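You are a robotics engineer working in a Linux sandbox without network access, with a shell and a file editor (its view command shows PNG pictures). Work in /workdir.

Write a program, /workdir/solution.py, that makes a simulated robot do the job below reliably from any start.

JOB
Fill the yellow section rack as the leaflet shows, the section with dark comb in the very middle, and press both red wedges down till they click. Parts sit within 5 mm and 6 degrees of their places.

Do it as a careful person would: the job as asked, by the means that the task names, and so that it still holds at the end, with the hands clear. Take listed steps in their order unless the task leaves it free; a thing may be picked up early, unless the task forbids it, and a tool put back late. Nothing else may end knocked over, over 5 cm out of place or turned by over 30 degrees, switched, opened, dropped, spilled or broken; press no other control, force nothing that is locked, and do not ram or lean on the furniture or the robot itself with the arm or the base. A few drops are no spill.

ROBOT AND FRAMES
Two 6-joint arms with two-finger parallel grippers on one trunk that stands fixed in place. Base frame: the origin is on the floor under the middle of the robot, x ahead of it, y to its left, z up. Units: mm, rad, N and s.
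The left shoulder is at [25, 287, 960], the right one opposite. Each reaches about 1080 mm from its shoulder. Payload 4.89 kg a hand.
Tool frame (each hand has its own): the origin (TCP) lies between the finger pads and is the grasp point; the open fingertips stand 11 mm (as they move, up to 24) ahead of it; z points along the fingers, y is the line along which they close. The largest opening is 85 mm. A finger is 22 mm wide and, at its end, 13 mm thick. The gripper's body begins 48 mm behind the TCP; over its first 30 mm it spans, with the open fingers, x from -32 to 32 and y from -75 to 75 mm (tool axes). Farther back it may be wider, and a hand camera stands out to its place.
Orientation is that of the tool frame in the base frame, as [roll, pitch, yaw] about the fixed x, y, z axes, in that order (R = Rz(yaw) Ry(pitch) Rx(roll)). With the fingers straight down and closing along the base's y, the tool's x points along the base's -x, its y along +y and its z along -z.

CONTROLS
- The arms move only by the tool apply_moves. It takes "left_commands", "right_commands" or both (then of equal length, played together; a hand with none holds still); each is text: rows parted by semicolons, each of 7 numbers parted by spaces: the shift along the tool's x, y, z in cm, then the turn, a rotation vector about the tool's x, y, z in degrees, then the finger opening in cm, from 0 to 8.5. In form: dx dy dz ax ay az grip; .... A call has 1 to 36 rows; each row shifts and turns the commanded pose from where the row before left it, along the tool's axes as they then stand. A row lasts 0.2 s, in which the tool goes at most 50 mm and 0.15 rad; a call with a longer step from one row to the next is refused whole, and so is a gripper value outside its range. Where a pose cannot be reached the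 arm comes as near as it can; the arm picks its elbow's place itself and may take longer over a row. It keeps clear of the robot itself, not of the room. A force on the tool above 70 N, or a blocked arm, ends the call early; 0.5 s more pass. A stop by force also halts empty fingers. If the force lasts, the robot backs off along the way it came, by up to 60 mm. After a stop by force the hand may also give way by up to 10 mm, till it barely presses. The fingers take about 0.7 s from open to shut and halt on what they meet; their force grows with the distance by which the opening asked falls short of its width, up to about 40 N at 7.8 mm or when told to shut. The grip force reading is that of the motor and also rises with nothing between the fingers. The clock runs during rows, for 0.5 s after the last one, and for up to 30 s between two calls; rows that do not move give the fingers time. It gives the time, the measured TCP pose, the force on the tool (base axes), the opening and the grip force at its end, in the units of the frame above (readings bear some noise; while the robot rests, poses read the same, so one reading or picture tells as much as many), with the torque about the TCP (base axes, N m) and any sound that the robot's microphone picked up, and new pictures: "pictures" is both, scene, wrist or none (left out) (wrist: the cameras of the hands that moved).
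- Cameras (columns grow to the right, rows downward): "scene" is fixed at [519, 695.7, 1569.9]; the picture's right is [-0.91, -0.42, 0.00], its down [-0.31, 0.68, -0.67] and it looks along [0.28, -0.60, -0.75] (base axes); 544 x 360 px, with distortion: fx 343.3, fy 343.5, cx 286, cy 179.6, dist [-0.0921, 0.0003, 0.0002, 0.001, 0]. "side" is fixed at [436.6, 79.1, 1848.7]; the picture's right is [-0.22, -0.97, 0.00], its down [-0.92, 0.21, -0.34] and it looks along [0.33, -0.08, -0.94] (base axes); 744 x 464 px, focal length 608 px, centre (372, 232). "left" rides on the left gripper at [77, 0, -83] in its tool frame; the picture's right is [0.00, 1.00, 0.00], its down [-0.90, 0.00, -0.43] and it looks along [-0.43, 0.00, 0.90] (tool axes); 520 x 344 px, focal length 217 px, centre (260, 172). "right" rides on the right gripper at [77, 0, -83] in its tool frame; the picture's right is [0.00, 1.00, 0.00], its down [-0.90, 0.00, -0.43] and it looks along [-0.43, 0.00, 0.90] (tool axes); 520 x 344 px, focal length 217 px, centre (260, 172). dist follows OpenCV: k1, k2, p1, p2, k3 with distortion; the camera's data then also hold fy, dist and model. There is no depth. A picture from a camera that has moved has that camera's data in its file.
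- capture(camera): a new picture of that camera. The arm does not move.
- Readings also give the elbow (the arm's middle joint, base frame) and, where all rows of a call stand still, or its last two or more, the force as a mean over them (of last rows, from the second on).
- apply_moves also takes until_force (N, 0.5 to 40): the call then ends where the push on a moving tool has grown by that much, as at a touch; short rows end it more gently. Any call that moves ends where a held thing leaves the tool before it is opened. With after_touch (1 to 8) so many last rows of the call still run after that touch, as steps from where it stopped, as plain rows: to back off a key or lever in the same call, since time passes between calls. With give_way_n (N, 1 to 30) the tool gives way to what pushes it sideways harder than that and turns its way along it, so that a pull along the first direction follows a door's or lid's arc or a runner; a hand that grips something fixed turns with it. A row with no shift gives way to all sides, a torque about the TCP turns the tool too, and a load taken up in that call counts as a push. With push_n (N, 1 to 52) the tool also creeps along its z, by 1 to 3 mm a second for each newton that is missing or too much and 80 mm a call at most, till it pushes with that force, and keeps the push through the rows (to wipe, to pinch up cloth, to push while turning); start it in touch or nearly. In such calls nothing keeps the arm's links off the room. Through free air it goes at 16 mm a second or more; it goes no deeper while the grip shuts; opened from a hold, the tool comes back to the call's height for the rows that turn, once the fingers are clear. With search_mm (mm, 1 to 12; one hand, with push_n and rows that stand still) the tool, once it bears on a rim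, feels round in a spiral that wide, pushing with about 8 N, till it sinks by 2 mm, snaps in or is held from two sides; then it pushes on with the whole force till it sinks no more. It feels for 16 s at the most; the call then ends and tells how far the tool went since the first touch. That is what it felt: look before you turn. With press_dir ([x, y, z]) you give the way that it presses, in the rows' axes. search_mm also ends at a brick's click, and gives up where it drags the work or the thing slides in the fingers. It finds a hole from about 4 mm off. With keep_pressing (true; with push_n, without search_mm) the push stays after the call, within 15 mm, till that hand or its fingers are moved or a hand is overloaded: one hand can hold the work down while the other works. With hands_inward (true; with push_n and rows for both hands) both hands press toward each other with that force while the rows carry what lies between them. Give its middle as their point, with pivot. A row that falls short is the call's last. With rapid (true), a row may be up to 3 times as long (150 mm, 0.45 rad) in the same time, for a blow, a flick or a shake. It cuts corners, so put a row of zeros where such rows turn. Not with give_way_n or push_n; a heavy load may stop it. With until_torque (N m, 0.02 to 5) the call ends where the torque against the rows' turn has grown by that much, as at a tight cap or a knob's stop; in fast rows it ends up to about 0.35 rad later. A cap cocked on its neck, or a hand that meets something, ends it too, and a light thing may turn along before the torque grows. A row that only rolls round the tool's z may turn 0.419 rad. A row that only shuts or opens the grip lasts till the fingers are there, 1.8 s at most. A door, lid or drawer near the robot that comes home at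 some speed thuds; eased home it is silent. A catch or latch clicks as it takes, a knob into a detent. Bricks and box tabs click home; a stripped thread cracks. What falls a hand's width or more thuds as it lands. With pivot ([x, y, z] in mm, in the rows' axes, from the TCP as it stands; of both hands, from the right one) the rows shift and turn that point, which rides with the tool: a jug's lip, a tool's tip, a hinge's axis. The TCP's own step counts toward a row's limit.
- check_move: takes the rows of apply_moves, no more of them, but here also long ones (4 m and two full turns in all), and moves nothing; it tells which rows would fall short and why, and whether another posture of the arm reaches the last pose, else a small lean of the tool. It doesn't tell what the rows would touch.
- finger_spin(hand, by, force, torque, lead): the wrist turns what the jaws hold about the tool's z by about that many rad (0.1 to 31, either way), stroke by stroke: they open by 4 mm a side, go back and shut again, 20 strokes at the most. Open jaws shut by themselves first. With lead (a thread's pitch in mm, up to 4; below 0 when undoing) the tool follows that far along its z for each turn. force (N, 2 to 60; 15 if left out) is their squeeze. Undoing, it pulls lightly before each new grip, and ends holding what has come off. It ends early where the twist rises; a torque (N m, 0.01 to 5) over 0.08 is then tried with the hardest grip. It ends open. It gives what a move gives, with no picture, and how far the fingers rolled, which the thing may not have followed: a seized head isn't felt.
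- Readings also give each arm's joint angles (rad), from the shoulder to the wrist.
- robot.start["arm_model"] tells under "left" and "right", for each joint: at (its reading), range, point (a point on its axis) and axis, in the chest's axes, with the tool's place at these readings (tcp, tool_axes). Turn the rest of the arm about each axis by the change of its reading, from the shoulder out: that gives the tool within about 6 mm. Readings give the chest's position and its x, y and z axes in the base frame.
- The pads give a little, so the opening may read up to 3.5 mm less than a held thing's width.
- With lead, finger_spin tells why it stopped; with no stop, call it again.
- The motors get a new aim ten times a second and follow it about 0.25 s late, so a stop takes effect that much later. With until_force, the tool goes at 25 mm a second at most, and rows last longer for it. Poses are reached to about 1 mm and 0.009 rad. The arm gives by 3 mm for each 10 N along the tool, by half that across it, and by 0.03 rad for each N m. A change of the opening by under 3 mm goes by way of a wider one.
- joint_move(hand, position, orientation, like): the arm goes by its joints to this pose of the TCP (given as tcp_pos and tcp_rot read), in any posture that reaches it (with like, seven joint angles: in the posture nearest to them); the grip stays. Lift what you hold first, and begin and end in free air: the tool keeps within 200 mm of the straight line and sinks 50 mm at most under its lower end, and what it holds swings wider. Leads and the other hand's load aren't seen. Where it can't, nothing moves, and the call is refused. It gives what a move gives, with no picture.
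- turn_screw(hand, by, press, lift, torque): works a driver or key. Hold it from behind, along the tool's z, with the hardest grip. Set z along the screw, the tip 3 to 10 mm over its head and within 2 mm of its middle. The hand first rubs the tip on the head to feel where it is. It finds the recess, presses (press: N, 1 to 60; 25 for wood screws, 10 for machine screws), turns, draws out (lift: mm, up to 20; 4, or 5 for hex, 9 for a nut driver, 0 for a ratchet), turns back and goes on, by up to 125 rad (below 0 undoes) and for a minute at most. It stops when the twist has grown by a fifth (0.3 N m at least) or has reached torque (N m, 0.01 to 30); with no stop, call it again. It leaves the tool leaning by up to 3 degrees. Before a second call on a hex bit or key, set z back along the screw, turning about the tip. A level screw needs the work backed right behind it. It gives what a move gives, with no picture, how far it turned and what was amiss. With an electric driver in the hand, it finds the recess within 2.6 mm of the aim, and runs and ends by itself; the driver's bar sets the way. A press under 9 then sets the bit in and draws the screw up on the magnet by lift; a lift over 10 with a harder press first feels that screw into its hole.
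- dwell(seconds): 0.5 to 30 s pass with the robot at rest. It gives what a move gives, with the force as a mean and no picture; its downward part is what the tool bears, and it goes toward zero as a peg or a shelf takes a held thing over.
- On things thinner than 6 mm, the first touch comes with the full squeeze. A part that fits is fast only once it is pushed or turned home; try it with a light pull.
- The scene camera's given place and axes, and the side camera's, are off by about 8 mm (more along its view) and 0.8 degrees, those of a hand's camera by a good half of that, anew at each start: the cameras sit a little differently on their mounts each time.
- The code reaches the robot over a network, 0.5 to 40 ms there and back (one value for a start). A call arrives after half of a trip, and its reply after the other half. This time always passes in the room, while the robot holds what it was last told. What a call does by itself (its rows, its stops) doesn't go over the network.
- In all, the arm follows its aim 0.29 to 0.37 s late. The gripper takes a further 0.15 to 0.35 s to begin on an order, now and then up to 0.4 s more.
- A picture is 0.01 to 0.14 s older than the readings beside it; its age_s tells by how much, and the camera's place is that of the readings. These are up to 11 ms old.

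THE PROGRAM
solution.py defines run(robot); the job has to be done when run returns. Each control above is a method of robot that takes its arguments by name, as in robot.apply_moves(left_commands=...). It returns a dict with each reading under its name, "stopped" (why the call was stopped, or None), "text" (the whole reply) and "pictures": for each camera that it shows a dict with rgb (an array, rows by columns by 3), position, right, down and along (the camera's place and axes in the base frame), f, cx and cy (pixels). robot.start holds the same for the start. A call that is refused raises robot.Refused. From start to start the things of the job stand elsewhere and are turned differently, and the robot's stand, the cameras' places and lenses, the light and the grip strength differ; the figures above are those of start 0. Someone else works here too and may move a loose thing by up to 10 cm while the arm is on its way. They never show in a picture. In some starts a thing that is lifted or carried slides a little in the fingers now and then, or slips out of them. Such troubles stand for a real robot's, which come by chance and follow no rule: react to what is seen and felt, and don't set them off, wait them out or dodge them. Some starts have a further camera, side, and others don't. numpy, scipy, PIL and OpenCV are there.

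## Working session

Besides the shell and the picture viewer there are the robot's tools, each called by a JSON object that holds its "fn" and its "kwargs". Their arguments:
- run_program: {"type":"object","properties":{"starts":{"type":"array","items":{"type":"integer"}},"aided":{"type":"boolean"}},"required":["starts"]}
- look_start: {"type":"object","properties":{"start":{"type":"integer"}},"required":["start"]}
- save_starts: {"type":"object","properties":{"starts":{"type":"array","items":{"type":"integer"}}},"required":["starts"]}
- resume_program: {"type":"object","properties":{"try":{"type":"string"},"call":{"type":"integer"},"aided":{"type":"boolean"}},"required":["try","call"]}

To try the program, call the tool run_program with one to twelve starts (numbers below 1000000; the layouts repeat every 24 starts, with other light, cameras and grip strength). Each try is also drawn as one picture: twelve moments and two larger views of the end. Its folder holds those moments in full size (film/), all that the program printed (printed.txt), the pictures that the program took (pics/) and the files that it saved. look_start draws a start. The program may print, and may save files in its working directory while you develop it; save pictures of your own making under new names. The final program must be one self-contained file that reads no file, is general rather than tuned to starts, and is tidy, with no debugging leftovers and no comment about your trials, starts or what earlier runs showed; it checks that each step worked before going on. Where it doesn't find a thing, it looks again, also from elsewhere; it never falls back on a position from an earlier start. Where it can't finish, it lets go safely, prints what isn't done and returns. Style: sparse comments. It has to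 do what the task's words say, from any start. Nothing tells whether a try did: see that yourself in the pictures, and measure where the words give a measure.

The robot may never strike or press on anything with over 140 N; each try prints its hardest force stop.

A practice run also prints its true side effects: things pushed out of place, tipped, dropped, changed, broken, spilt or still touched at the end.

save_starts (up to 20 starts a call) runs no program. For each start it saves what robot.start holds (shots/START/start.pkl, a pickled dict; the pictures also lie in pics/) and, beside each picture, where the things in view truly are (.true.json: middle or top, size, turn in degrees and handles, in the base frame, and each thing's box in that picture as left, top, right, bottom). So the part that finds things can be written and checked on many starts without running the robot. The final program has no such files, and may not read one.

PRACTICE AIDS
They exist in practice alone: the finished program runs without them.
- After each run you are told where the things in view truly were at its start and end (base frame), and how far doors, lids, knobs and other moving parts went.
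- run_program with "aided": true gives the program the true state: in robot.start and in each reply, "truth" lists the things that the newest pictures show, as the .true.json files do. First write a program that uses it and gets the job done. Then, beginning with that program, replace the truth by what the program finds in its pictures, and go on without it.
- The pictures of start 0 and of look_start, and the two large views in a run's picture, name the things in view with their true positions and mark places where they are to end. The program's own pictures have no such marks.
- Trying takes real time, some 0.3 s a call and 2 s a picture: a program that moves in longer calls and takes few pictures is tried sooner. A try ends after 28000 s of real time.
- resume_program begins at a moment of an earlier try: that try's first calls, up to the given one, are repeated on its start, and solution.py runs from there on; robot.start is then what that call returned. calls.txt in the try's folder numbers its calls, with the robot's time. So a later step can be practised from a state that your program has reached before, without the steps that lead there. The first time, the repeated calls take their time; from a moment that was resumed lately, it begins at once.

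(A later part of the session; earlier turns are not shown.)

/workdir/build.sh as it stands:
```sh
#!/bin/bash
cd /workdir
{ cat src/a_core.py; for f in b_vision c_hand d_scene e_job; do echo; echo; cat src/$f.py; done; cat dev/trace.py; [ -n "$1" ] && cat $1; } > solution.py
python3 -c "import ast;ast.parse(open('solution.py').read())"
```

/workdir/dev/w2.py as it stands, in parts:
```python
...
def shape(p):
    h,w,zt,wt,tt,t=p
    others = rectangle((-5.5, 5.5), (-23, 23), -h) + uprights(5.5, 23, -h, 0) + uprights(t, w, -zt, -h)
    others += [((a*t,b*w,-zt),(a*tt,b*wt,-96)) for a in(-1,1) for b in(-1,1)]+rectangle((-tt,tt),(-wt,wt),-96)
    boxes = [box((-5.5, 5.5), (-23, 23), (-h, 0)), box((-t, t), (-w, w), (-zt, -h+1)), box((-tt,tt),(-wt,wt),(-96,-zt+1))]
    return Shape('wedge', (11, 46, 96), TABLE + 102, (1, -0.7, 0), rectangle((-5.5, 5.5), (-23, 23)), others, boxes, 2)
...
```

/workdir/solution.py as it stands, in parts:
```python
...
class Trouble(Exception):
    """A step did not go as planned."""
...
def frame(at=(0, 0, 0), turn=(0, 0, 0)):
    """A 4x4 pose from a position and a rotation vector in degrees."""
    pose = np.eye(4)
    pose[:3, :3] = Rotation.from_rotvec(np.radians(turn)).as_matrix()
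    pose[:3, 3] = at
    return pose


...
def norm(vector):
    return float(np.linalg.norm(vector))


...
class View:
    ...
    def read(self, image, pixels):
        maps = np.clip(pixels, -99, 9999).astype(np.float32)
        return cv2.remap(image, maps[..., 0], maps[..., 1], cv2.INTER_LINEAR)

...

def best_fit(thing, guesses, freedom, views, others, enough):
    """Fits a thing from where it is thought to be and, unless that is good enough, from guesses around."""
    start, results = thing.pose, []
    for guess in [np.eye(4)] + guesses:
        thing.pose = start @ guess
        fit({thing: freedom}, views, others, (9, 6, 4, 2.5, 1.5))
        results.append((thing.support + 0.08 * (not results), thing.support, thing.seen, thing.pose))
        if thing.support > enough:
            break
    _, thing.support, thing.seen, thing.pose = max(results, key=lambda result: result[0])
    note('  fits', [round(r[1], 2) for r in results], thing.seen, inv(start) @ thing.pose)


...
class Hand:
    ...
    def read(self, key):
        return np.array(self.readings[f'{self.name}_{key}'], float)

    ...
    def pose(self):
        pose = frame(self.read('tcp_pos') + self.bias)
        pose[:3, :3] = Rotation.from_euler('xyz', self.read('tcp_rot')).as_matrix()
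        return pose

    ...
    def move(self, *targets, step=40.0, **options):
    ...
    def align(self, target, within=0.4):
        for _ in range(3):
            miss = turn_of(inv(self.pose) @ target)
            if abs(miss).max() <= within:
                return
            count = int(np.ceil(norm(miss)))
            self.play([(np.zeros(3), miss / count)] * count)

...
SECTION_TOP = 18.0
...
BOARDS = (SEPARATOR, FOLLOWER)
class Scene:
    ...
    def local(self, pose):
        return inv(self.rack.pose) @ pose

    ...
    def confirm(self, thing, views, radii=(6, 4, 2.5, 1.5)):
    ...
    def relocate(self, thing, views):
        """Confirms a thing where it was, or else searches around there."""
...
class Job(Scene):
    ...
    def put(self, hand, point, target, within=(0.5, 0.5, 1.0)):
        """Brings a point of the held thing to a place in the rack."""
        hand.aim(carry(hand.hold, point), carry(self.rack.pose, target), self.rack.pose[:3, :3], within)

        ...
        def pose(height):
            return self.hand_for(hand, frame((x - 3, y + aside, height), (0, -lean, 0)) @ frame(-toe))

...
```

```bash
                colours.append(view.colours(points, solids))
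        colours = np.vstack(colours)
        if len(colours) < 10:
            return np.nan
        red, green, _ = np.median(colours, 0)
        return green * green / max(red, 1)

    def face_view(self, section, attempt):
        hand = self.hands[bool(section.at[1] < 0)]
        self.park(self.other(hand))
        back, inward, pitch = ((50, 0, -30), (20, 70, -20), (80, -20, -40))[attempt % 3]
        spot = carry(section.pose, (-back, -hand.side * inward, 100))
        spot[1] = np.clip(spot[1], -380, 500)
        hand.grip = 85
        return self.look(hand, hand.raised(tool(spot, np.clip(yaw_of(section.pose), -40, 40) + 180, pitch), 0))

    def find_dark_comb(self, views):
        """Marks the section whose comb is clearly darker than the others'."""
        sections = [t for t in self.loose if t.shape is SECTION]
        if any(t.dark for t in self.placed) or len(sections) < 2:
            return
        looks = np.zeros(len(sections), int)
        for _ in range(7):
            shades = np.array([self.comb_shade(t, views) for t in sections])
            note('shades', np.round(shades, 1))
            order = np.argsort(shades)
            hidden = np.flatnonzero(np.isnan(shades) & (looks < 2))
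            if not len(hidden) and shades[order[0]] < min(0.75 * shades[order[1]], 0.6 * np.nanmedian(shades)):
                sections[order[0]].dark = True
                return
            doubtful = hidden[0] if len(hidden) else min(order[:2], key=lambda i: looks[i])
            views = views + [self.face_view(sections[doubtful], looks[doubtful])]
            looks[doubtful] += 1

    def relocate(self, thing, views):
        """Confirms a thing where it was, or else searches around there."""
        before = thing.pose
        if self.confirm(thing, views) and norm(thing.at - before[:3, 3]) < 12:
            return True
        for thing.pose in self.candidates(thing.shape, views, before[:2, 3], (130, 130), 5):
            if (thing is self.rack or self.vacant(thing)) and self.confirm(thing, views):
                return True
        thing.pose = before
        return False

    def find_rack(self, views):
        """Measures the rack; returns False if a hand had to go and look for it from elsewhere."""
        if self.relocate(self.rack, views):
            return True
        for looker in self.free_hands():
            self.park(self.other(looker))
            looker.grip = 85
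            for back, aside, height in ((40, 110, 1030), (90, 190, 1060)):
                spot = (self.rack.at[0] - back, self.rack.at[1] + looker.side * aside, height)
                if self.relocate(self.rack, [self.look(looker, looker.raised(tool(spot), 0))]):
                    return False
        raise Trouble('the rack was not found')

    # ------------------------------------------------------------ things in the rack

    def measure(self, thing, views):
        """Finds how a thing stands in the rack; returns whether it was made out."""
        others, shape = self.things(), thing.shape
        if shape is SECTION:
            freedom = (3, 3, 3, 2, 2, 3)
            guesses = [frame((x, y, 0)) for x in (0, -9) for y in (6, -6, 14, -14)]
            guesses += [frame((0, -2 * turn, abs(turn)), (turn, 0, 0)) for turn in (5, -5)]
        elif shape is WEDGE:
            freedom = (3, 3, 6, 2, 2, 3)
            guesses = [frame((0, 0, z)) for z in (10, 25, 45)]
        else:
            freedom = (1, 2, 10, 3, 0.3, 0.3)
            guesses = [frame((0, 0, 3 * abs(turn)), (turn, 0, 0)) for turn in (3, -3, 8, -8, 15, -15)]
            guesses += [frame((0, 0, z)) for z in (20, 40)]
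        start = thing.pose
        best_fit(thing, [], freedom, views, others, 0)
        if thing.seen > 50 and thing.support < 0.8:
            thing.pose = start
            best_fit(thing, guesses + self.strays(thing, views), freedom, views, others, 0.9)
        found = thing.seen > 50 and thing.support > 0.65
        if found:
            thing.seat = self.local(thing.pose)
        note('seated' if found else 'UNSEEN', shape.name, round(thing.support, 2), thing.seen, thing.seat)
        return found

    def strays(self, thing, views):
        """Unexplained outlines of sections near a section's place, in its frame."""
        if thing.shape is not SECTION:
            return []
        plane = self.rack.pose @ frame((*thing.seat[:2, 3], SECTION_TOP))
        places = search(SECTION.outline, SECTION.tint, views, plane, (70, 70), np.arange(-40, 41, 4), 4)
        return [inv(thing.pose) @ pose for score, pose in places if score > 0.4 and
                not any((abs(carry(inv(t.pose), pose[:3, 3])[:2]) < (40, 95)).all()
                        for t in self.placed if t is not thing and t.shape is SECTION)]

    def shut_in(self, slot):
        """Whether a later part stands in front of this place."""
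        return any(other.thing and other.at[0] < slot.at[0] - 5 for other in self.slots)

    def check_rack(self):
        views = self.rack_views()
        if not self.find_rack(views):
            views = self.rack_views()
            self.find_rack(views)
        for slot in self.slots:
            if slot.thing and not (slot.shape is SEPARATOR and self.shut_in(slot)):
                self.measure(slot.thing, views)
        return views

    def offsets(self, slot):
        """How far the two ends of a part's top are from where they belong."""
        ends = np.outer((-0.5, 0.5), (0, slot.shape.size[1], 0))
        return carry(slot.thing.seat, ends) - carry(slot.seat, ends)

    def fault(self, slot):
        if not slot.thing:
            return 'missing'
        across, along, up = self.offsets(slot).T
        if abs(across).max() > 8 or up.max() > (50 if slot.shape is SECTION else 85):
            return 'out of place'
        if up.max() > 4 or not slot.clicked:
            return 'not down'
        if slot.shape is SECTION and slot.rank < 2 and -slot.toward * along.mean() > 3.5:
            return 'off to the side'
        return None
E
cat > src/e_job.py <<'E'
# ---------------------------------------------------------------- the job

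OUTERMOST_WRIST = -530.0
DEPTH = {SECTION: 12, SEPARATOR: 15, FOLLOWER: 13, WEDGE: 18}
OPENING = {SECTION: 53, SEPARATOR: 18, FOLLOWER: 27, WEDGE: 62}
CLEARANCE = {SECTION: 22, SEPARATOR: 45, FOLLOWER: 45, WEDGE: 25}
SECTION.grip_width, WEDGE.grip_width = 43, 46
TRIES = 6


class Job(Scene):

    # ------------------------------------------------------------ picking up

    def grasps(self, thing, hand):
        """Hand poses in the thing's frame, with their costs."""
        shape, s = thing.shape, hand.side
        tip = fingertip(shape.grip_width)
        if shape is WEDGE:
            options = [(0, 180, 0, 0)]
        elif shape is SECTION:
            options = [(0, s * 90, pitch, abs(pitch)) for pitch in range(-24, 25, 4)]
        else:
            options = [(s * along, s * 270, pitch, along / 2.5 + pitch)
                       for along in range(30, 131, 10) for pitch in range(15, 46, 5)]
        return [(cost, tool((0, along, -DEPTH[shape]), heading, pitch) @ frame((0, 0, -tip)))
                for along, heading, pitch, cost in options]

    def best_grasp(self, thing, slot):
        """The cheapest grasp that reaches both the thing and its place and keeps the wrist off the wall."""
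        choices = []
        for hand in self.free_hands():
            across = 0.1 * max(-hand.side * thing.at[1], 0)
            for cost, grasp in self.grasps(thing, hand):
                there = thing.pose @ grasp
                spare = min(hand.spare(shifted(there, 15 * UP)),
                            hand.spare(self.rack.pose @ shifted(slot.seat @ grasp, 125 * UP)))
                outside = OUTERMOST_WRIST - hand.wrist(there)[1][1]
                choices.append((cost + across + 20 * max(12 - spare, 0) + 2 * max(outside, 0), spare, hand, grasp))
        _, spare, hand, grasp = min(choices, key=lambda choice: choice[0])
        note('grasp', hand.name, thing, round(spare, 1), np.round(grasp[:3, 3]), np.round(180 - tilt_of(grasp)))
        if spare < 1:
            raise Trouble(f'a {thing.shape.name} is out of reach')
        return hand, grasp

    def choose(self, slot):
        """The nearest fitting thing; sections come from their slot's side, or from the side that has more to spare."""
        things = [t for t in self.loose if t.shape is slot.shape and t.dark == slot.dark]
        if slot.shape is SECTION and not any(t.dark for t in self.loose + self.placed):
            raise Trouble('the section with dark comb was not found')
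        if not things:
            raise Trouble(f'no {slot.shape.name} was found')
        if slot.shape is not SECTION:
            return min(things, key=lambda t: t.at[0])
        side = slot.at[1]
        if slot.rank == 1:
            side = sum(np.sign(t.at[1] - self.rack.at[1]) for t in things) + 0.5
            side -= sum(np.sign(s.at[1]) for s in self.slots if s.shape is SECTION and s.rank != 1 and not s.thing)
        things.sort(key=lambda t: (side * (t.at[1] - self.rack.at[1]) < 0, t.at[0]))
        return things[(slot.tries - 1) // 2 % len(things)]

    def approach(self, thing, slot):
        """Hovers over the thing until it is seen right where it was thought to be."""
        for _ in range(5):
            hand, grasp = self.best_grasp(thing, slot)
            self.park(self.other(hand))
            hand.grip, before = OPENING[thing.shape], thing.pose
            views = [self.look(hand, hand.raised(thing.pose @ grasp, 55))]
            if not self.relocate(thing, views):
                hand.grip = 85
                spot = (min(thing.at[0], 820), np.clip(thing.at[1], -360, 480), 1010)
                views = [self.look(hand, hand.raised(tool(spot, heading, 12), 0))
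                         for heading in (hand.side * 90, 180, hand.side * 270)]
                if not self.relocate(thing, views):
                    raise Trouble(f'a {thing.shape.name} is not where it was')
            elif norm(thing.at - before[:3, 3]) < 6 and abs(yaw_of(inv(before) @ thing.pose)) < 4:
                return hand, grasp
        raise Trouble(f'a {thing.shape.name} keeps changing its place')

    def grip(self, hand, thing, grasp):
        target, shape = thing.pose @ grasp, thing.shape
        above = shifted(target, (DEPTH[shape] + 8) * UP)
        hand.move(above, step=12)
        hand.align(target)
        hand.aim((0, 0, 0), above[:3, 3], within=(0.8, 0.8, 3))
        if hand.shift(target[:3, 3] - hand.pose[:3, 3], step=3, until_force=5):
            raise Trouble(f'the fingers met something beside a {shape.name}')
        hand.aim((0, 0, 0), target[:3, 3], within=(1, 1, 1), tries=2)
        hand.fingers(0)
        if abs(hand.opening - shape.grip_width) > 1.5 + 0.08 * shape.grip_width:
            hand.fingers(OPENING[shape])
            raise Trouble(f'the fingers did not close on a {shape.name}')
        hand.held, hand.hold = thing, inv(hand.pose) @ thing.pose
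        hand.hold[1, 3] -= carry(hand.hold, (0, 0, -DEPTH[shape]))[1]

    def lift(self, hand):
        """Draws the held thing straight up until it is above everything else."""
        start, foot = hand.pose, hand.pose @ hand.hold @ frame((0, 0, -hand.held.shape.size[2]))
        rise = max(self.rise_to_clear(hand, 14), 0)
        hand.move(*(hand.raised(start, min(height, rise), foot) for height in (10, 24)), step=5)
        if rise > 24:
            hand.move(*(hand.raised(start, min(height, rise), foot) for height in (50, 80, 105, rise)), step=25)

    def fetch(self, slot):
        thing = self.choose(slot)
        hand, grasp = self.approach(thing, slot)
        self.grip(hand, thing, grasp)
        self.loose.remove(thing)
        thing.home, slot.carrier = thing.pose, hand
        self.lift(hand)

    def take_out(self, slot):
        """Takes a part that stands amiss out of the rack again; the rear finger has the least room."""
        thing = slot.thing
        self.things()
        hand, grasp = self.best_grasp(thing, slot)
        self.park(self.other(hand))
        hand.grip = OPENING[thing.shape]
        views = [self.look(hand, hand.raised(thing.pose @ grasp, 55))]
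        if thing.shape is SECTION and not (self.find_rack(views) and self.measure(thing, views)):
            raise Trouble('a section in the rack cannot be made out')
        self.grip(hand, thing, shifted(grasp, (-3 * (thing.shape is SECTION), 0, 0)))
        slot.thing, slot.carrier = None, hand
        self.lift(hand)

    # ------------------------------------------------------------ moving what is held

    def hand_for(self, hand, seat):
        return self.rack.pose @ seat @ inv(hand.hold)

    def put(self, hand, point, target, within=(0.5, 0.5, 1.0)):
        """Brings a point of the held thing to a place in the rack."""
        hand.aim(carry(hand.hold, point), carry(self.rack.pose, target), self.rack.pose[:3, :3], within)

    def where(self, hand, point):
        return carry(self.local(hand.pose @ hand.hold), point)

    def sink(self, hand, point, height, step, force):
        """Lowers a point of the held thing to a height; returns whether something stopped it."""
        return bool(hand.shift((height - self.where(hand, point)[2]) * UP, step=step, until_force=force))

    def rise_to_clear(self, hand, clearance):
        _, long, high = hand.held.shape.size
        return SECTION_TOP + clearance - self.where(hand, [(0, -long / 2, -high), (0, long / 2, -high)])[:, 2].min()

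    def ferry(self, hand, pose):
        """Carries the held thing to a pose, passing high over whatever lies on the way."""
        shape, target = hand.held.shape, pose @ inv(hand.hold)
        line = (target - hand.pose)[:3, 3] * (1, 1, 0)
        way = []
        if norm(line) > 30:
            self.park(self.other(hand))
            high = RACK.top + SECTION_TOP + CLEARANCE[shape] + shape.size[2]
            way = [hand.raised(shifted(hand.pose, line * 15 / norm(line)), self.rise_to_clear(hand, CLEARANCE[shape])),
                   hand.raised(target, high - pose[2, 3])]
        hand.move(*way, hand.raised(target, 0), step=30)

    def check_hold(self, hand, view, wide=True):
        """Measures how the held thing sits in the fingers."""
        thing, others = hand.held, self.things()
        if thing.shape in BOARDS:
            freedom = (0.2 * wide, 10, 10, 5, 0.1 * wide, 0.05 * wide)
            pinch = frame(carry(inv(hand.hold), (0, 0, 12)))
            guesses = [pinch @ frame(turn=(turn, 0, 0)) @ inv(pinch) for turn in (3, -3, 6, -6, 11, -11)]
            guesses += [frame((0, 0, -6))] + [frame((0, y, 0)) for y in (12, -12, 24, -24, 36, -36)] * wide
        else:
            freedom = (3, 6, 6, 5, 1.5, 1)
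            guesses = [frame((0, 0, z), (turn, 0, 0)) for z in (-4, 0) for turn in (0, -6, 6)]
        best_fit(thing, guesses, freedom, [view], others, 0.84)
        if thing.support < 0.45:
            raise Trouble(f'the held {thing.shape.name} cannot be made out')
        return inv(hand.pose) @ thing.pose

    def hover(self, hand, x, y):
        """Holds the thing over a place in the rack, and measures the rack and the hold there."""
        shape = hand.held.shape
        for _ in range(6):
            before, hold = self.rack.pose, hand.hold
            self.ferry(hand, self.rack.pose @ frame((x, y, SECTION_TOP + 14 + shape.size[2])))
            views = [self.look(hand)]
            if shape in BOARDS:
                views.append(self.side_view(self.other(hand), x))
            if not self.find_rack(views) or norm(self.local(before)[:3, 3]) > 8 or abs(yaw_of(self.local(before))) > 3:
                continue
            if shape in BOARDS:
                fit({self.rack: (1, 0.3, 0, 0, 0, 0.3)}, views[:1], self.things(), (2, 1.5))
            hand.hold = self.check_hold(hand, views[-1])
            change = inv(hold) @ hand.hold
            if norm(change[:3, 3]) < 6 and norm(turn_of(change)) < 3:
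                return
        raise Trouble(f'the {shape.name} does not keep its place over the rack')

    def let_go(self, hand):
        shape, hand.held = hand.held.shape, None
        hand.fingers(hand.opening + (6 if shape is SECTION else 9))
        hand.move(hand.raised(hand.pose, 55), step=20)

    def insert(self, slot):
        """Puts the held thing into its place and measures how it stands there."""
        hand, thing = slot.carrier, slot.carrier.held
        if slot.shape in BOARDS and self.other(hand).held:
            raise Trouble('no hand is free to watch the board')
        lower = {SECTION: self.lower_section, WEDGE: self.lower_wedge}.get(slot.shape, self.lower_board)
        for attempt in range(5 if slot.shape in BOARDS else 2):
            if lower(hand, slot, attempt):
                break
            note('RETRY', slot.name)
            hand.shift(self.rise_to_clear(hand, 12) * UP, step=6)
        else:
            raise Trouble(f'the {slot.name} does not go into its place')
        slot.thing, slot.carrier, thing.seat = thing, None, slot.seat
        self.let_go(hand)
        views = [self.look(looker) for looker in (self.hands if slot.shape in BOARDS else [hand])]
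        if not (self.find_rack(views) and self.measure(thing, views)):
            self.check_rack()

    # ------------------------------------------------------------ sections

    def lower_section(self, hand, slot, attempt):
        """Lowers the section clear of its neighbours and sidles it into its place.

        It leans forward on its front edge, so that the rear finger finds room beside the row behind.
        """
        toe, (x, y, _), toward = np.array([-23.5, 0, -108]), slot.at, slot.toward
        if slot.rank:
            beside = toward * self.slots[self.slots.index(slot) - 1].thing.seat[1, 3]
            y = toward * (max(beside - 108.4, 0) if slot.rank == 1 else max((beside - 217.5) / 2, -108.6))
        lean = 0 if x > 50 else 5.5
        aside = -toward * (4 + 3 * attempt)
        self.hover(hand, x - 3, y + hand.side * 90 * (slot.rank == 1))
        x += toe[0]

        def pose(height):
            return self.hand_for(hand, frame((x - 3, y + aside, height), (0, -lean, 0)) @ frame(-toe))

        hand.move(pose(SECTION_TOP + 14), step=20)
        hand.align(pose(0))
        self.put(hand, toe, (x - 3, y + aside, SECTION_TOP + 10), (1, 1, 3))
        if slot.rank == 2:
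            if self.sink(hand, toe, 7, 3, 3):
                return False
            self.put(hand, toe, (x - 3, y, 6), (1, 0.4, 2))
        if self.sink(hand, toe, -83, 4, 3):
            if self.where(hand, toe)[2] > -8 or self.sink(hand, toe, -83, 4, 6):
                return False
        self.put(hand, toe, (x, y, -84), (0.4, 0.5, 1.5))
        self.sink(hand, toe, -95, 1, 2.5)
        note('toe', np.round(self.where(hand, toe), 1))
        return True

    # ------------------------------------------------------------ boards and wedges

    def bearing(self, hand, point, unloaded):
        """The upward force on a point of the held thing."""
        force, moment = (now - before for now, before in zip(hand.load(), unloaded))
        lever = np.cross(hand.pose[:3, :3] @ carry(hand.hold, point), UP) / 1000
        return (force[2] / 0.3 ** 2 + moment @ lever / 0.03 ** 2) / (1 / 0.3 ** 2 + lever @ lever / 0.03 ** 2)

    def feel_in(self, hand, point, unloaded, touch):
        """Sinks a corner of the held board below the rim; while it bears on the rim, sweeps for the groove."""
        sweep = [0.7 * (-1) ** leg for leg in range(4) for _ in range(2 * leg + 2)]
        for _ in range(40):
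            force = self.bearing(hand, point, unloaded)
            note('feel', round(force, 2), np.round(self.where(hand, point), 2).tolist())
            if force < touch:
                if self.where(hand, point)[2] < -3.5:
                    return True
                hand.shift(-2 * UP, step=1)
            elif sweep:
                hand.shift(self.rack.pose[:3, 0] * sweep.pop(0), step=0.35)
            else:
                break
        return False

    def has_slid(self, hand, corners):
        """Whether the other hand's camera sees the board's corners higher or lower than they should be."""
        hold = self.check_hold(hand, self.look(self.other(hand)), wide=False)
        change = carry(hand.pose @ hold, corners) - carry(hand.pose @ hand.hold, corners)
        note('slide', np.round(change, 1).tolist())
        if abs(change[:, 2]).max() < 2.2:
            return False
        hand.hold = hold
        return True

    def lower_board(self, hand, slot, attempt):
        """Leads the end far from the hand into the rack first, then the other."""
        shape, s = slot.shape, hand.side
        nudge = ((0, 0), (0, 0), (0.6, 1.2), (-0.6, -1.2), (0, 0))[attempt]
        x, y, half = slot.at[0] + nudge[0], nudge[1], shape.size[1] / 2
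        corners = far, near = np.array([(0, -s * half, -shape.size[2]), (0, s * half, -shape.size[2])])
        slant = 1.5 if shape is SEPARATOR else 0.8
        row = min(carry(t.seat, (-23.5, end, 0))[0] for t in self.placed if t.shape is SECTION for end in (-54, 54))
        back = max(4, x + shape.size[0] / 2 + 3 - row)

        def pose(back, height, turn):
            return self.hand_for(hand, frame((x - back, y - s * half, height), (s * turn, 0, 0)) @ frame(-far))

        self.hover(hand, x - back - 2, 0)
        hand.move(pose(back, SECTION_TOP + 6, slant), step=10)
        hand.align(pose(back, 0, slant), 0.3)
        self.put(hand, far, (x - back, y - s * half, SECTION_TOP + 6), (1, 1, 3))
        unloaded = hand.load()
        if self.sink(hand, far, 5, 3, 3) or self.has_slid(hand, corners):
            return False
        self.put(hand, far, (x, y - s * half, 2), (0.25, 0.7, 1))
        if not self.feel_in(hand, far, unloaded, 0.45) or self.has_slid(hand, corners):
            return False
        self.put(hand, near, (x, y + s * half, min(self.where(hand, near)[2], 2)), (0.25, 1, 1))
        if not self.feel_in(hand, near, unloaded, 0.8) or self.has_slid(hand, corners):
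            return False
        hand.move(pose(0, self.where(hand, far)[2] - 3, 0), step=2, until_force=5)
        tips = carry(inv(hand.hold), [(side, 0, fingertip(hand.opening)) for side in (-11, 11)])
        lowest = tips[self.where(hand, tips)[:, 2].argmin()]
        for _ in range(2):
            if not self.sink(hand, lowest, SECTION_TOP + 2, 4, 5):
                break
        return self.where(hand, lowest)[2] < SECTION_TOP + 10

    def lower_wedge(self, hand, slot, attempt):
        tip, (x, y, _) = (0, 0, -96), slot.at
        self.hover(hand, x, y)
        hand.move(self.hand_for(hand, shifted(slot.seat, 80 * UP)), step=10)
        hand.align(self.hand_for(hand, slot.seat))
        self.put(hand, tip, (x, y, 7), (0.5, 0.4, 1))
        if self.sink(hand, tip, -25, 3, 8):
            return False
        hand.heard = ''
        self.sink(hand, (0, 0, 0), WEDGE_TOP + 8, 3, 12)
        self.sink(hand, (0, 0, 0), WEDGE_TOP - 4, 1, 10)
        slot.clicked = hand.clicked()
        return True

    # ------------------------------------------------------------ putting things right

    def poke(self, start, way, force):
        """Pushes with shut fingertips from a point in the rack along a way; returns whether that clicked."""
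        hand = min(self.free_hands(), key=lambda h: -h.side * start[1])
        self.park(self.other(hand))
        pose = self.rack.pose @ tool(start, hand.side * 90) @ frame((0, 0, -fingertip(0)))
        above = shifted(pose, max(SECTION_TOP + 15 - start[2], 5) * UP)
        way = self.rack.pose[:3, :3] @ way
        hand.grip, hand.heard = 0, ''
        self.travel(hand, shifted(above, 40 * UP))
        hand.move(above, step=12)
        hand.aim((0, 0, 0), above[:3, 3], within=(0.8, 0.8, 3))
        if not hand.shift(pose[:3, 3] - hand.pose[:3, 3], step=4, until_force=4):
            hand.shift(way, step=1, until_force=force)
            hand.shift(-5 * way / norm(way))
        hand.shift(above[:3, 3] + 40 * UP - hand.pose[:3, 3], step=12)
        return hand.clicked()

    def press(self, slot):
        shape, rises = slot.shape, self.offsets(slot)[:, 2]
        along = {SECTION: 25, WEDGE: 0}.get(shape, 109) * np.sign(rises[1] - rises[0]) * (np.ptp(rises) > 3)
        spot = carry(slot.thing.seat, ((shape.size[0] / 2 - 12.5) * (shape in BOARDS), along, 0))
        if self.poke(spot + 8 * UP, (slot.at[2] - spot[2] - 12) * UP, 22 if shape is WEDGE else 6):
            slot.clicked = True

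    def shove(self, slot):
        """Pushes a section along its row from the empty place beside it."""
        x, y = slot.thing.seat[:2, 3]
        self.poke(np.array([x - 3, y - slot.toward * 72, -18]), (0, slot.at[1] - y + slot.toward * 7.5, 0), 2.5)

    def remedy(self, slot):
        """What is to be done next at a place, if anything."""
        fault = self.fault(slot)
        if fault == 'missing':
            return self.insert if slot.carrier else self.fetch
        if not fault or slot.tries >= TRIES:
            return None
        if fault == 'off to the side':
            return None if self.slots[self.slots.index(slot) + 1].thing else self.shove
        if fault == 'not down' and (slot.tries < TRIES - 2 or slot.shape is WEDGE or self.shut_in(slot)):
            return self.press
        return None if self.shut_in(slot) else self.take_out

    def serve(self, slot):
        slot.tries += 1
        if not slot.thing and slot.tries > TRIES:
            raise GivenUp(f'the {slot.name} could not be put in')
        if slot.thing:
            self.check_rack()
        step = self.remedy(slot)
        note('STEP', slot.name, self.fault(slot), step and step.__name__, slot.tries)
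        if step:
            step(slot)
        if step in (self.fetch, self.take_out):
            self.insert(slot)
        elif step in (self.press, self.shove):
            self.check_rack()

    def recover(self):
        """Gets the hands clear, and finds out anew what is where."""
        lost = []
        for slot in self.slots:
            hand = slot.carrier
            if hand:
                try:
                    hand.still(3)
                    self.lift(hand)
                except Slipped:
                    lost.append((slot, hand.held))
                    slot.carrier = hand.held = None
        for hand in self.free_hands():
            hand.move(hand.raised(hand.pose, np.clip(TABLE + 190 - hand.pose[2, 3], 0, 120)), step=20)
        views = self.check_rack()
        for slot, thing in lost:
            slot.thing, thing.seat = thing, slot.seat
            if not self.measure(thing, views) or thing.support < 0.75:
                slot.thing = None
        if not any(hand.held for hand in self.hands):
            self.resurvey()

    def work(self):
        self.survey()
        troubles, shaken, checked = 0, False, False
        while True:
            try:
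                if shaken:
                    self.recover()
                    shaken = False
                slot = next((s for s in self.slots if self.remedy(s)), None)
                if slot:
                    self.serve(slot)
                elif checked:
                    return
                else:
                    self.check_rack()
                checked = not slot
            except (Trouble, self.robot.Refused) as trouble:
                note('TROUBLE', trouble)
                troubles, shaken = troubles + 1, True
                if troubles > 14:
                    raise GivenUp(str(trouble)) from trouble

    def put_back(self, hand):
        """Sets a held thing down where it came from."""
        home = hand.held.home
        self.lift(hand)
        self.ferry(hand, shifted(home, (RACK.top + SECTION_TOP + 14 - TABLE) * UP))
        hand.move(shifted(home, 30 * UP) @ inv(hand.hold), step=10, until_force=5)
        hand.move(shifted(home, -3 * UP) @ inv(hand.hold), step=2, until_force=3)
        self.let_go(hand)

    def finish(self):
        for hand in self.hands:
            for step in [self.put_back] * bool(hand.held) + [self.park]:
                try:
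                    step(hand)
                except (Trouble, self.robot.Refused) as trouble:
                    print(f'The {hand.name} hand: {trouble}.')
                    if isinstance(trouble, Slipped):
                        hand.held = None
        undone = [f'{slot.name} {self.fault(slot)}' for slot in self.slots if self.fault(slot)]
        print('Not done: ' + '; '.join(undone) + '.' if undone else 'The rack is filled and both wedges have clicked.')


def run(robot):
    job = Job(robot)
    try:
        job.work()
    except (GivenUp, Trouble, robot.Refused) as reason:
        print(f'Stopped: {reason}.')
    job.finish()
    note(' ' * 2500)
E
python3 - <<'E'
def sub(path, a, b):
    s=open(path).read(); assert s.count(a)==1,(path,a,s.count(a)); open(path,'w').write(s.replace(a,b))
sub('/workdir/src/a_core.py','''    """The thing has left the fingers."""
''','''    """The thing has left the fingers."""


class GivenUp(Exception):
    """The job cannot be finished."""
''')
sub('/workdir/src/a_core.py','import itertools\n\n','')
sub('/workdir/src/c_hand.py','''    def load(self):''','''    def clicked(self):
        return 'snap' in self.heard or 'click' in self.heard

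    def load(self):''')
E
./build.sh; python3 -m pyflakes solution.py 2>&1 | head; python3 -V; grep -n "heard" runs/016_start*/printed.txt | grep -o "{'heard.*}" | sort | uniq -c
```

```text
python3.13: No module named pyflakes
Python 3.13.15
      8 {'heard': 'snap'}
```

```bash
cd /workdir; cat > dev/ed.py <<'E'
def sub(name, a, b):
    path='/workdir/src/'+{'a':'a_core','b':'b_vision','c':'c_hand','d':'d_scene','e':'e_job'}[name]+'.py'
    s=open(path).read(); assert s.count(a)==1,(path,a,s.count(a)); open(path,'w').write(s.replace(a,b))
E
cd dev; python3 - <<'E'
from ed import sub
sub('b',"def best_fit(thing, guesses, freedom, views, others, enough):","def best_fit(thing, guesses, freedom, views, others, enough, radii=(5, 3.5, 2.5, 1.5)):")
sub('b',"others, (9, 6, 4, 2.5, 1.5))","others, radii)")
sub('e',"[view], others, 0.84)","[view], others, 0.84, (9, 6, 4, 2.5, 1.5))")
sub('e',"""[frame((0, y, 0)) for y in (12, -12, 24, -24, 36, -36)] * wide""","""[frame((0, k * y, 0)) for y in range(12, 61, 12) for k in (1, -1)] * wide""")
sub('e',"""        hand.move(pose(SECTION_TOP + 14), step=20)
        hand.align(pose(0))
        self.put(hand, toe, (x - 3, y + aside, SECTION_TOP + 10), (1, 1, 3))""","""        hand.move(pose(SECTION_TOP + 12), step=20)
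        hand.align(pose(0))
        self.put(hand, toe, (x - 3, y + aside, SECTION_TOP + 12), (1, 1, 3))""")
sub('e',"""                    lost.append((slot, hand.held))
""","""                    if (abs(self.local(hand.pose)[:2, 3]) < (120, 200)).all():
                        lost.append((slot, hand.held))
""")
sub('e',"""            if not self.relocate(thing, views):
                hand.grip = 85""","""            if thing.shape in BOARDS:
                if not self.confirm(thing, views) or norm(thing.at - before[:3, 3]) > 6 * slot.tries:
                    raise Trouble(f'a {thing.shape.name} is not where it was')
            elif not self.relocate(thing, views):
                hand.grip = 85""")
sub('e',"""            elif norm(thing.at - before[:3, 3]) < 6 and""","""                continue
            if norm(thing.at - before[:3, 3]) < 6 and""")
E
cd ..; ./build.sh; sed -n '/def approach/,/def grip/p' solution.py
```

```text
    def approach(self, thing, slot):
        """Hovers over the thing until it is seen right where it was thought to be."""
        for _ in range(5):
            hand, grasp = self.best_grasp(thing, slot)
            self.park(self.other(hand))
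            hand.grip, before = OPENING[thing.shape], thing.pose
            views = [self.look(hand, hand.raised(thing.pose @ grasp, 55))]
            if thing.shape in BOARDS:
                if not self.confirm(thing, views) or norm(thing.at - before[:3, 3]) > 6 * slot.tries:
                    raise Trouble(f'a {thing.shape.name} is not where it was')
            elif not self.relocate(thing, views):
                hand.grip = 85
                spot = (min(thing.at[0], 820), np.clip(thing.at[1], -360, 480), 1010)
                views = [self.look(hand, hand.raised(tool(spot, heading, 12), 0))
                         for heading in (hand.side * 90, 180, hand.side * 270)]
                if not self.relocate(thing, views):
                    raise Trouble(f'a {thing.shape.name} is not where it was')
                continue
            if norm(thing.at - before[:3, 3]) < 6 and abs(yaw_of(inv(before) @ thing.pose)) < 4:
                return hand, grasp
        raise Trouble(f'a {thing.shape.name} keeps changing its place')

    def grip(self, hand, thing, grasp):
```

{"fn": "run_program", "kwargs": {"starts": [3,6,10,11,8,9,13,14]}}

```text
start 3: the program ran to its end; ended at 1084 s after 615 calls; force stops 0; side effects: none; picture: runs/017_start3/film.png
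truly, at the start (base frame, mm): section rack middle [721.0, 8.0, 789.0], turned -89.0 degrees; new section middle [659.0, 282.0, 794.0], turned -96.0 degrees; new section middle [750.0, 278.0, 794.0], turned -88.0 degrees; new section middle [845.0, 329.0, 794.0], turned -94.0 degrees; new section middle [964.0, 288.0, 794.0], turned -125.0 degrees; bait section middle [665.0, -388.0, 794.0], turned -70.0 degrees; new section middle [661.0, -241.0, 794.0], turned -81.0 degrees; new section middle [764.0, -279.0, 794.0], turned -91.0 degrees; new section middle [840.0, -273.0, 794.0], turned -95.0 degrees; new section middle [926.0, -259.0, 794.0], turned -71.0 degrees; slotted separator middle [924.0, 39.0, 790.0], turned -101.0 degrees; slotted separator middle [958.0, 33.0, 790.0], turned -101.0 degrees; follower board middle [887.0, 46.0, 791.0], turned -101.0 degrees; wedge middle [688.0, 466.0, 794.0], turned -118.0 degrees; wedge middle [737.0, 440.0, 794.0], turned -118.0 degrees; wedge block middle [712.0, 453.0, 765.0], turned -118.0 degrees
truly, at the end (base frame, mm): section rack middle [722.0, 8.0, 789.0], turned -89.0 degrees; new section middle [785.0, 118.0, 802.0], turned -89.0 degrees; new section middle [787.0, 10.0, 802.0], turned -89.0 degrees; new section middle [845.0, 329.0, 794.0], turned -94.0 degrees; new section middle [964.0, 288.0, 794.0], turned -125.0 degrees; bait section middle [736.0, -365.0, 763.0], turned -62.0 degrees; new section middle [789.0, -99.0, 802.0], turned -89.0 degrees; new section middle [734.0, -100.0, 802.0], turned -89.0 degrees; new section middle [840.0, -273.0, 794.0], turned -95.0 degrees; new section middle [926.0, -259.0, 794.0], turned -71.0 degrees; slotted separator middle [760.0, 8.0, 793.0], turned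 -89.0 degrees; slotted separator middle [958.0, 33.0, 790.0], turned -101.0 degrees; follower board middle [887.0, 46.0, 791.0], turned -101.0 degrees; wedge middle [688.0, 466.0, 794.0], turned -118.0 degrees; wedge middle [737.0, 440.0, 794.0], turned -118.0 degrees; wedge block middle [712.0, 453.0, 765.0], turned -118.0 degrees

start 6: the program ran to its end; ended at 657 s after 391 calls; force stops 0; side effects: none; picture: runs/017_start6/film.png
truly, at the start (base frame, mm): section rack middle [732.0, 8.0, 789.0], turned -94.0 degrees; new section middle [664.0, 278.0, 794.0], turned -86.0 degrees; new section middle [740.0, 270.0, 794.0], turned -101.0 degrees; new section middle [833.0, 312.0, 794.0], turned -96.0 degrees; new section middle [945.0, 261.0, 794.0], turned -115.0 degrees; bait section middle [716.0, -421.0, 794.0], turned -106.0 degrees; new section middle [646.0, -291.0, 794.0], turned -90.0 degrees; new section middle [732.0, -279.0, 794.0], turned -88.0 degrees; new section middle [839.0, -257.0, 794.0], turned -90.0 degrees; new section middle [940.0, -262.0, 794.0], turned -88.0 degrees; slotted separator middle [929.0, -6.0, 790.0], turned -87.0 degrees; slotted separator middle [964.0, -4.0, 790.0], turned -87.0 degrees; follower board middle [892.0, -8.0, 791.0], turned -87.0 degrees; wedge middle [705.0, 438.0, 794.0], turned -82.0 degrees; wedge middle [761.0, 446.0, 794.0], turned -82.0 degrees; wedge block middle [733.0, 442.0, 765.0], turned -82.0 degrees
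truly, at the end (base frame, mm): section rack middle [732.0, 8.0, 789.0], turned -94.0 degrees; new section middle [805.0, 112.0, 802.0], turned -94.0 degrees; new section middle [797.0, 4.0, 802.0], turned -94.0 degrees; new section middle [753.0, 116.0, 802.0], turned -94.0 degrees; new section middle [700.0, 119.0, 802.0], turned -94.0 degrees; bait section middle [745.0, 6.0, 802.0], turned -94.0 degrees; new section middle [788.0, -105.0, 802.0], turned -94.0 degrees; new section middle [737.0, -102.0, 802.0], turned -94.0 degrees; new section middle [692.0, 11.0, 802.0], turned -94.0 degrees; new section middle [685.0, -97.0, 802.0], turned -94.0 degrees; slotted separator middle [771.0, 6.0, 793.0], turned -94.0 degrees; slotted separator middle [718.0, 8.0, 793.0], turned -94.0 degrees; follower board middle [661.0, 15.0, 793.0], turned -94.0 degrees; wedge middle [655.0, 98.0, 816.0], turned -94.0 degrees; wedge middle [642.0, -71.0, 816.0], turned -94.0 degrees; wedge block middle [733.0, 442.0, 765.0], turned -82.0 degrees

start 10: the program ran to its end; ended at 736 s after 434 calls; force stops 0; side effects: none; picture: runs/017_start10/film.png
truly, at the start (base frame, mm): section rack middle [726.0, 34.0, 789.0], turned -91.0 degrees; new section middle [644.0, 299.0, 794.0], turned -86.0 degrees; new section middle [737.0, 297.0, 794.0], turned -103.0 degrees; new section middle [842.0, 334.0, 794.0], turned -85.0 degrees; new section middle [962.0, 292.0, 794.0], turned -108.0 degrees; bait section middle [760.0, -426.0, 794.0], turned -122.0 degrees; new section middle [652.0, -255.0, 794.0], turned -80.0 degrees; new section middle [754.0, -265.0, 794.0], turned -96.0 degrees; new section middle [841.0, -266.0, 794.0], turned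 -94.0 degrees; new section middle [931.0, -272.0, 794.0], turned -84.0 degrees; slotted separator middle [918.0, 21.0, 790.0], turned -101.0 degrees; slotted separator middle [953.0, 14.0, 790.0], turned -101.0 degrees; follower board middle [882.0, 28.0, 791.0], turned -101.0 degrees; wedge middle [714.0, 475.0, 794.0], turned -102.0 degrees; wedge middle [768.0, 462.0, 794.0], turned -102.0 degrees; wedge block middle [741.0, 468.0, 765.0], turned -102.0 degrees
truly, at the end (base frame, mm): section rack middle [725.0, 34.0, 789.0], turned -91.0 degrees; new section middle [792.0, 142.0, 802.0], turned -91.0 degrees; new section middle [790.0, 34.0, 802.0], turned -91.0 degrees; new section middle [741.0, 142.0, 802.0], turned -91.0 degrees; new section middle [688.0, 143.0, 802.0], turned -91.0 degrees; bait section middle [740.0, 33.0, 802.0], turned -91.0 degrees; new section middle [789.0, -76.0, 802.0], turned -91.0 degrees; new section middle [736.0, -76.0, 802.0], turned -91.0 degrees; new section middle [686.0, 35.0, 802.0], turned -91.0 degrees; new section middle [685.0, -74.0, 802.0], turned -91.0 degrees; slotted separator middle [765.0, 34.0, 793.0], turned -91.0 degrees; slotted separator middle [712.0, 35.0, 793.0], turned -91.0 degrees; follower board middle [654.0, 34.0, 793.0], turned -91.0 degrees; wedge middle [644.0, 120.0, 816.0], turned -91.0 degrees; wedge middle [641.0, -50.0, 816.0], turned -91.0 degrees; wedge block middle [741.0, 468.0, 765.0], turned -102.0 degrees

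start 11: the program ran to its end; ended at 1083 s after 705 calls; force stops 0; side effects: none; picture: runs/017_start11/film.png
truly, at the start (base frame, mm): section rack middle [710.0, 3.0, 789.0], turned -89.0 degrees; new section middle [662.0, 288.0, 794.0], turned -89.0 degrees; new section middle [749.0, 277.0, 794.0], turned -81.0 degrees; new section middle [846.0, 309.0, 794.0], turned -87.0 degrees; new section middle [948.0, 317.0, 794.0], turned -87.0 degrees; bait section middle [745.0, -415.0, 794.0], turned -63.0 degrees; new section middle [629.0, -246.0, 794.0], turned -88.0 degrees; new section middle [728.0, -260.0, 794.0], turned -87.0 degrees; new section middle [815.0, -265.0, 794.0], turned -78.0 degrees; new section middle [905.0, -311.0, 794.0], turned -106.0 degrees; slotted separator middle [940.0, 20.0, 790.0], turned -100.0 degrees; slotted separator middle [975.0, 14.0, 790.0], turned -100.0 degrees; follower board middle [903.0, 27.0, 791.0], turned -100.0 degrees; wedge middle [702.0, 456.0, 794.0], turned -118.0 degrees; wedge middle [751.0, 430.0, 794.0], turned -118.0 degrees; wedge block middle [727.0, 443.0, 765.0], turned -118.0 degrees
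truly, at the end (base frame, mm): section rack middle [709.0, 4.0, 789.0], turned -90.0 degrees; new section middle [773.0, 113.0, 802.0], turned -90.0 degrees; new section middle [775.0, 5.0, 802.0], turned -89.0 degrees; new section middle [721.0, 113.0, 802.0], turned -90.0 degrees; new section middle [669.0, 112.0, 802.0], turned -89.0 degrees; bait section middle [722.0, 4.0, 802.0], turned -89.0 degrees; new section middle [776.0, -104.0, 802.0], turned -89.0 degrees; new section middle [724.0, -104.0, 802.0], turned -89.0 degrees; new section middle [670.0, 4.0, 802.0], turned -90.0 degrees; new section middle [671.0, -106.0, 802.0], turned -90.0 degrees; slotted separator middle [748.0, 6.0, 793.0], turned -90.0 degrees; slotted separator middle [696.0, 6.0, 793.0], turned -90.0 degrees; follower board middle [639.0, 5.0, 793.0], turned -90.0 degrees; wedge middle [625.0, 88.0, 816.0], turned -89.0 degrees; wedge middle [627.0, -82.0, 816.0], turned -90.0 degrees; wedge block middle [727.0, 443.0, 765.0], turned -118.0 degrees

start 8: the program ran to its end; ended at 1090 s after 533 calls; force stops 0; side effects: none; picture: runs/017_start8/film.png
truly, at the start (base frame, mm): section rack middle [722.0, 18.0, 789.0], turned -87.0 degrees; new section middle [650.0, 327.0, 794.0], turned -94.0 degrees; new section middle [739.0, 322.0, 794.0], turned -106.0 degrees; new section middle [835.0, 308.0, 794.0], turned -101.0 degrees; new section middle [922.0, 338.0, 794.0], turned -86.0 degrees; bait section middle [804.0, -381.0, 794.0], turned -113.0 degrees; new section middle [675.0, -270.0, 794.0], turned -84.0 degrees; new section middle [745.0, -250.0, 794.0], turned -89.0 degrees; new section middle [811.0, -241.0, 794.0], turned -88.0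 degrees; new section middle [928.0, -209.0, 794.0], turned -114.0 degrees; slotted separator middle [940.0, 41.0, 790.0], turned -77.0 degrees; slotted separator middle [974.0, 49.0, 790.0], turned -77.0 degrees; follower board middle [903.0, 33.0, 791.0], turned -77.0 degrees; wedge middle [703.0, 449.0, 794.0], turned -88.0 degrees; wedge middle [759.0, 451.0, 794.0], turned -88.0 degrees
truly, at the end (base frame, mm): section rack middle [723.0, 19.0, 789.0], turned -87.0 degrees; new section middle [782.0, 131.0, 802.0], turned -87.0 degrees; new section middle [788.0, 23.0, 802.0], turned -87.0 degrees; new section middle [730.0, 128.0, 802.0], turned -87.0 degrees; new section middle [873.0, 337.0, 763.0], turned -86.0 degrees; bait section middle [736.0, 19.0, 802.0], turned -87.0 degrees; new section middle [794.0, -86.0, 802.0], turned -87.0 degrees; new section middle [741.0, -90.0, 802.0], turned -87.0 degrees; new section middle [678.0, 125.0, 802.0], turned -87.0 degrees; new section middle [683.0, 17.0, 802.0], turned -88.0 degrees; slotted separator middle [762.0, 22.0, 793.0], turned -87.0 degrees; slotted separator middle [709.0, 20.0, 793.0], turned -87.0 degrees; follower board middle [899.0, 31.0, 791.0], turned -76.0 degrees; wedge middle [703.0, 449.0, 794.0], turned -88.0 degrees; wedge middle [759.0, 451.0, 794.0], turned -88.0 degrees; wedge block middle [731.0, 450.0, 765.0], turned -88.0 degrees

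start 9: the program ran to its end; ended at 688 s after 384 calls; force stops 0; side effects: none; picture: runs/017_start9/film.png
truly, at the start (base frame, mm): section rack middle [729.0, 6.0, 789.0], turned -89.0 degrees; new section middle [642.0, 304.0, 794.0], turned -97.0 degrees; new section middle [736.0, 271.0, 794.0], turned -116.0 degrees; new section middle [839.0, 293.0, 794.0], turned -96.0 degrees; new section middle [955.0, 296.0, 794.0], turned -63.0 degrees; bait section middle [780.0, -435.0, 794.0], turned -53.0 degrees; new section middle [659.0, -297.0, 794.0], turned -82.0 degrees; new section middle [740.0, -256.0, 794.0], turned -92.0 degrees; new section middle [811.0, -256.0, 794.0], turned -88.0 degrees; new section middle [903.0, -290.0, 794.0], turned -103.0 degrees; slotted separator middle [948.0, 16.0, 790.0], turned -93.0 degrees; slotted separator middle [983.0, 14.0, 790.0], turned -93.0 degrees; follower board middle [910.0, 18.0, 791.0], turned -93.0 degrees; wedge middle [801.0, 441.0, 794.0], turned -118.0 degrees; wedge middle [850.0, 414.0, 794.0], turned -118.0 degrees; wedge block middle [826.0, 427.0, 765.0], turned -118.0 degrees
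truly, at the end (base frame, mm): section rack middle [729.0, 8.0, 789.0], turned -90.0 degrees; new section middle [794.0, 117.0, 802.0], turned -90.0 degrees; new section middle [793.0, 8.0, 802.0], turned -90.0 degrees; new section middle [742.0, 116.0, 802.0], turned -90.0 degrees; new section middle [688.0, 116.0, 802.0], turned -90.0 degrees; bait section middle [743.0, 6.0, 802.0], turned -90.0 degrees; new section middle [795.0, -101.0, 802.0], turned -90.0 degrees; new section middle [743.0, -102.0, 802.0], turned -90.0 degrees; new section middle [690.0, 8.0, 802.0], turned -90.0 degrees; new section middle [691.0, -102.0, 802.0], turned -90.0 degrees; slotted separator middle [768.0, 7.0, 793.0], turned -90.0 degrees; slotted separator middle [715.0, 7.0, 793.0], turned -90.0 degrees; follower board middle [657.0, 8.0, 793.0], turned -89.0 degrees; wedge middle [645.0, 92.0, 816.0], turned -90.0 degrees; wedge middle [646.0, -78.0, 816.0], turned -90.0 degrees; wedge block middle [826.0, 427.0, 765.0], turned -118.0 degrees

start 13: the program ran to its end; ended at 657 s after 398 calls; force stops 0; side effects: none; picture: runs/017_start13/film.png
truly, at the start (base frame, mm): section rack middle [711.0, 36.0, 789.0], turned -92.0 degrees; new section middle [661.0, 295.0, 794.0], turned -87.0 degrees; new section middle [757.0, 290.0, 794.0], turned -97.0 degrees; new section middle [845.0, 316.0, 794.0], turned -96.0 degrees; new section middle [944.0, 316.0, 794.0], turned -87.0 degrees; bait section middle [849.0, -387.0, 794.0], turned -79.0 degrees; new section middle [658.0, -284.0, 794.0], turned -98.0 degrees; new section middle [758.0, -257.0, 794.0], turned -86.0 degrees; new section middle [837.0, -246.0, 794.0], turned -88.0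 degrees; new section middle [942.0, -251.0, 794.0], turned -66.0 degrees; slotted separator middle [895.0, 10.0, 790.0], turned -93.0 degrees; slotted separator middle [929.0, 9.0, 790.0], turned -93.0 degrees; follower board middle [857.0, 12.0, 791.0], turned -93.0 degrees; wedge middle [653.0, 407.0, 794.0], turned -68.0 degrees; wedge middle [705.0, 429.0, 794.0], turned -68.0 degrees; wedge block middle [679.0, 418.0, 765.0], turned -68.0 degrees
truly, at the end (base frame, mm): section rack middle [711.0, 36.0, 789.0], turned -92.0 degrees; new section middle [780.0, 143.0, 802.0], turned -92.0 degrees; new section middle [777.0, 35.0, 802.0], turned -92.0 degrees; new section middle [727.0, 145.0, 802.0], turned -92.0 degrees; new section middle [675.0, 146.0, 802.0], turned -92.0 degrees; bait section middle [724.0, 35.0, 802.0], turned -92.0 degrees; new section middle [773.0, -75.0, 802.0], turned -92.0 degrees; new section middle [722.0, -74.0, 802.0], turned -92.0 degrees; new section middle [672.0, 37.0, 802.0], turned -92.0 degrees; new section middle [667.0, -72.0, 802.0], turned -92.0 degrees; slotted separator middle [750.0, 33.0, 793.0], turned -92.0 degrees; slotted separator middle [697.0, 37.0, 793.0], turned -92.0 degrees; follower board middle [640.0, 37.0, 793.0], turned -92.0 degrees; wedge middle [630.0, 123.0, 816.0], turned -92.0 degrees; wedge middle [625.0, -46.0, 816.0], turned -92.0 degrees; wedge block middle [679.0, 418.0, 765.0], turned -68.0 degrees

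start 14: the program ran to its end; ended at 868 s after 504 calls; force stops 0; side effects: none; picture: runs/017_start14/film.png
truly, at the start (base frame, mm): section rack middle [719.0, 12.0, 789.0], turned -86.0 degrees; new section middle [666.0, 281.0, 794.0], turned -83.0 degrees; new section middle [738.0, 297.0, 794.0], turned -87.0 degrees; new section middle [824.0, 294.0, 794.0], turned -91.0 degrees; new section middle [944.0, 315.0, 794.0], turned -99.0 degrees; bait section middle [735.0, -388.0, 794.0], turned -107.0 degrees; new section middle [651.0, -265.0, 794.0], turned -84.0 degrees; new section middle [743.0, -243.0, 794.0], turned -96.0 degrees; new section middle [839.0, -299.0, 794.0], turned -78.0 degrees; new section middle [915.0, -256.0, 794.0], turned -94.0 degrees; slotted separator middle [909.0, 9.0, 790.0], turned -93.0 degrees; slotted separator middle [944.0, 7.0, 790.0], turned -93.0 degrees; follower board middle [872.0, 11.0, 791.0], turned -93.0 degrees; wedge middle [700.0, 436.0, 794.0], turned -117.0 degrees; wedge middle [750.0, 411.0, 794.0], turned -117.0 degrees; wedge block middle [725.0, 424.0, 765.0], turned -117.0 degrees
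truly, at the end (base frame, mm): section rack middle [719.0, 12.0, 789.0], turned -86.0 degrees; new section middle [777.0, 125.0, 802.0], turned -86.0 degrees; new section middle [784.0, 18.0, 802.0], turned -86.0 degrees; new section middle [724.0, 121.0, 802.0], turned -85.0 degrees; new section middle [672.0, 118.0, 802.0], turned -86.0 degrees; bait section middle [732.0, 12.0, 802.0], turned -86.0 degrees; new section middle [791.0, -92.0, 802.0], turned -86.0 degrees; new section middle [740.0, -96.0, 802.0], turned -86.0 degrees; new section middle [680.0, 10.0, 802.0], turned -86.0 degrees; new section middle [687.0, -100.0, 802.0], turned -86.0 degrees; slotted separator middle [758.0, 15.0, 793.0], turned -86.0 degrees; slotted separator middle [706.0, 11.0, 793.0], turned -86.0 degrees; follower board middle [649.0, 5.0, 793.0], turned -86.0 degrees; wedge middle [630.0, 91.0, 816.0], turned -86.0 degrees; wedge middle [642.0, -79.0, 816.0], turned -86.0 degrees; wedge block middle [725.0, 424.0, 765.0], turned -117.0 degrees
```

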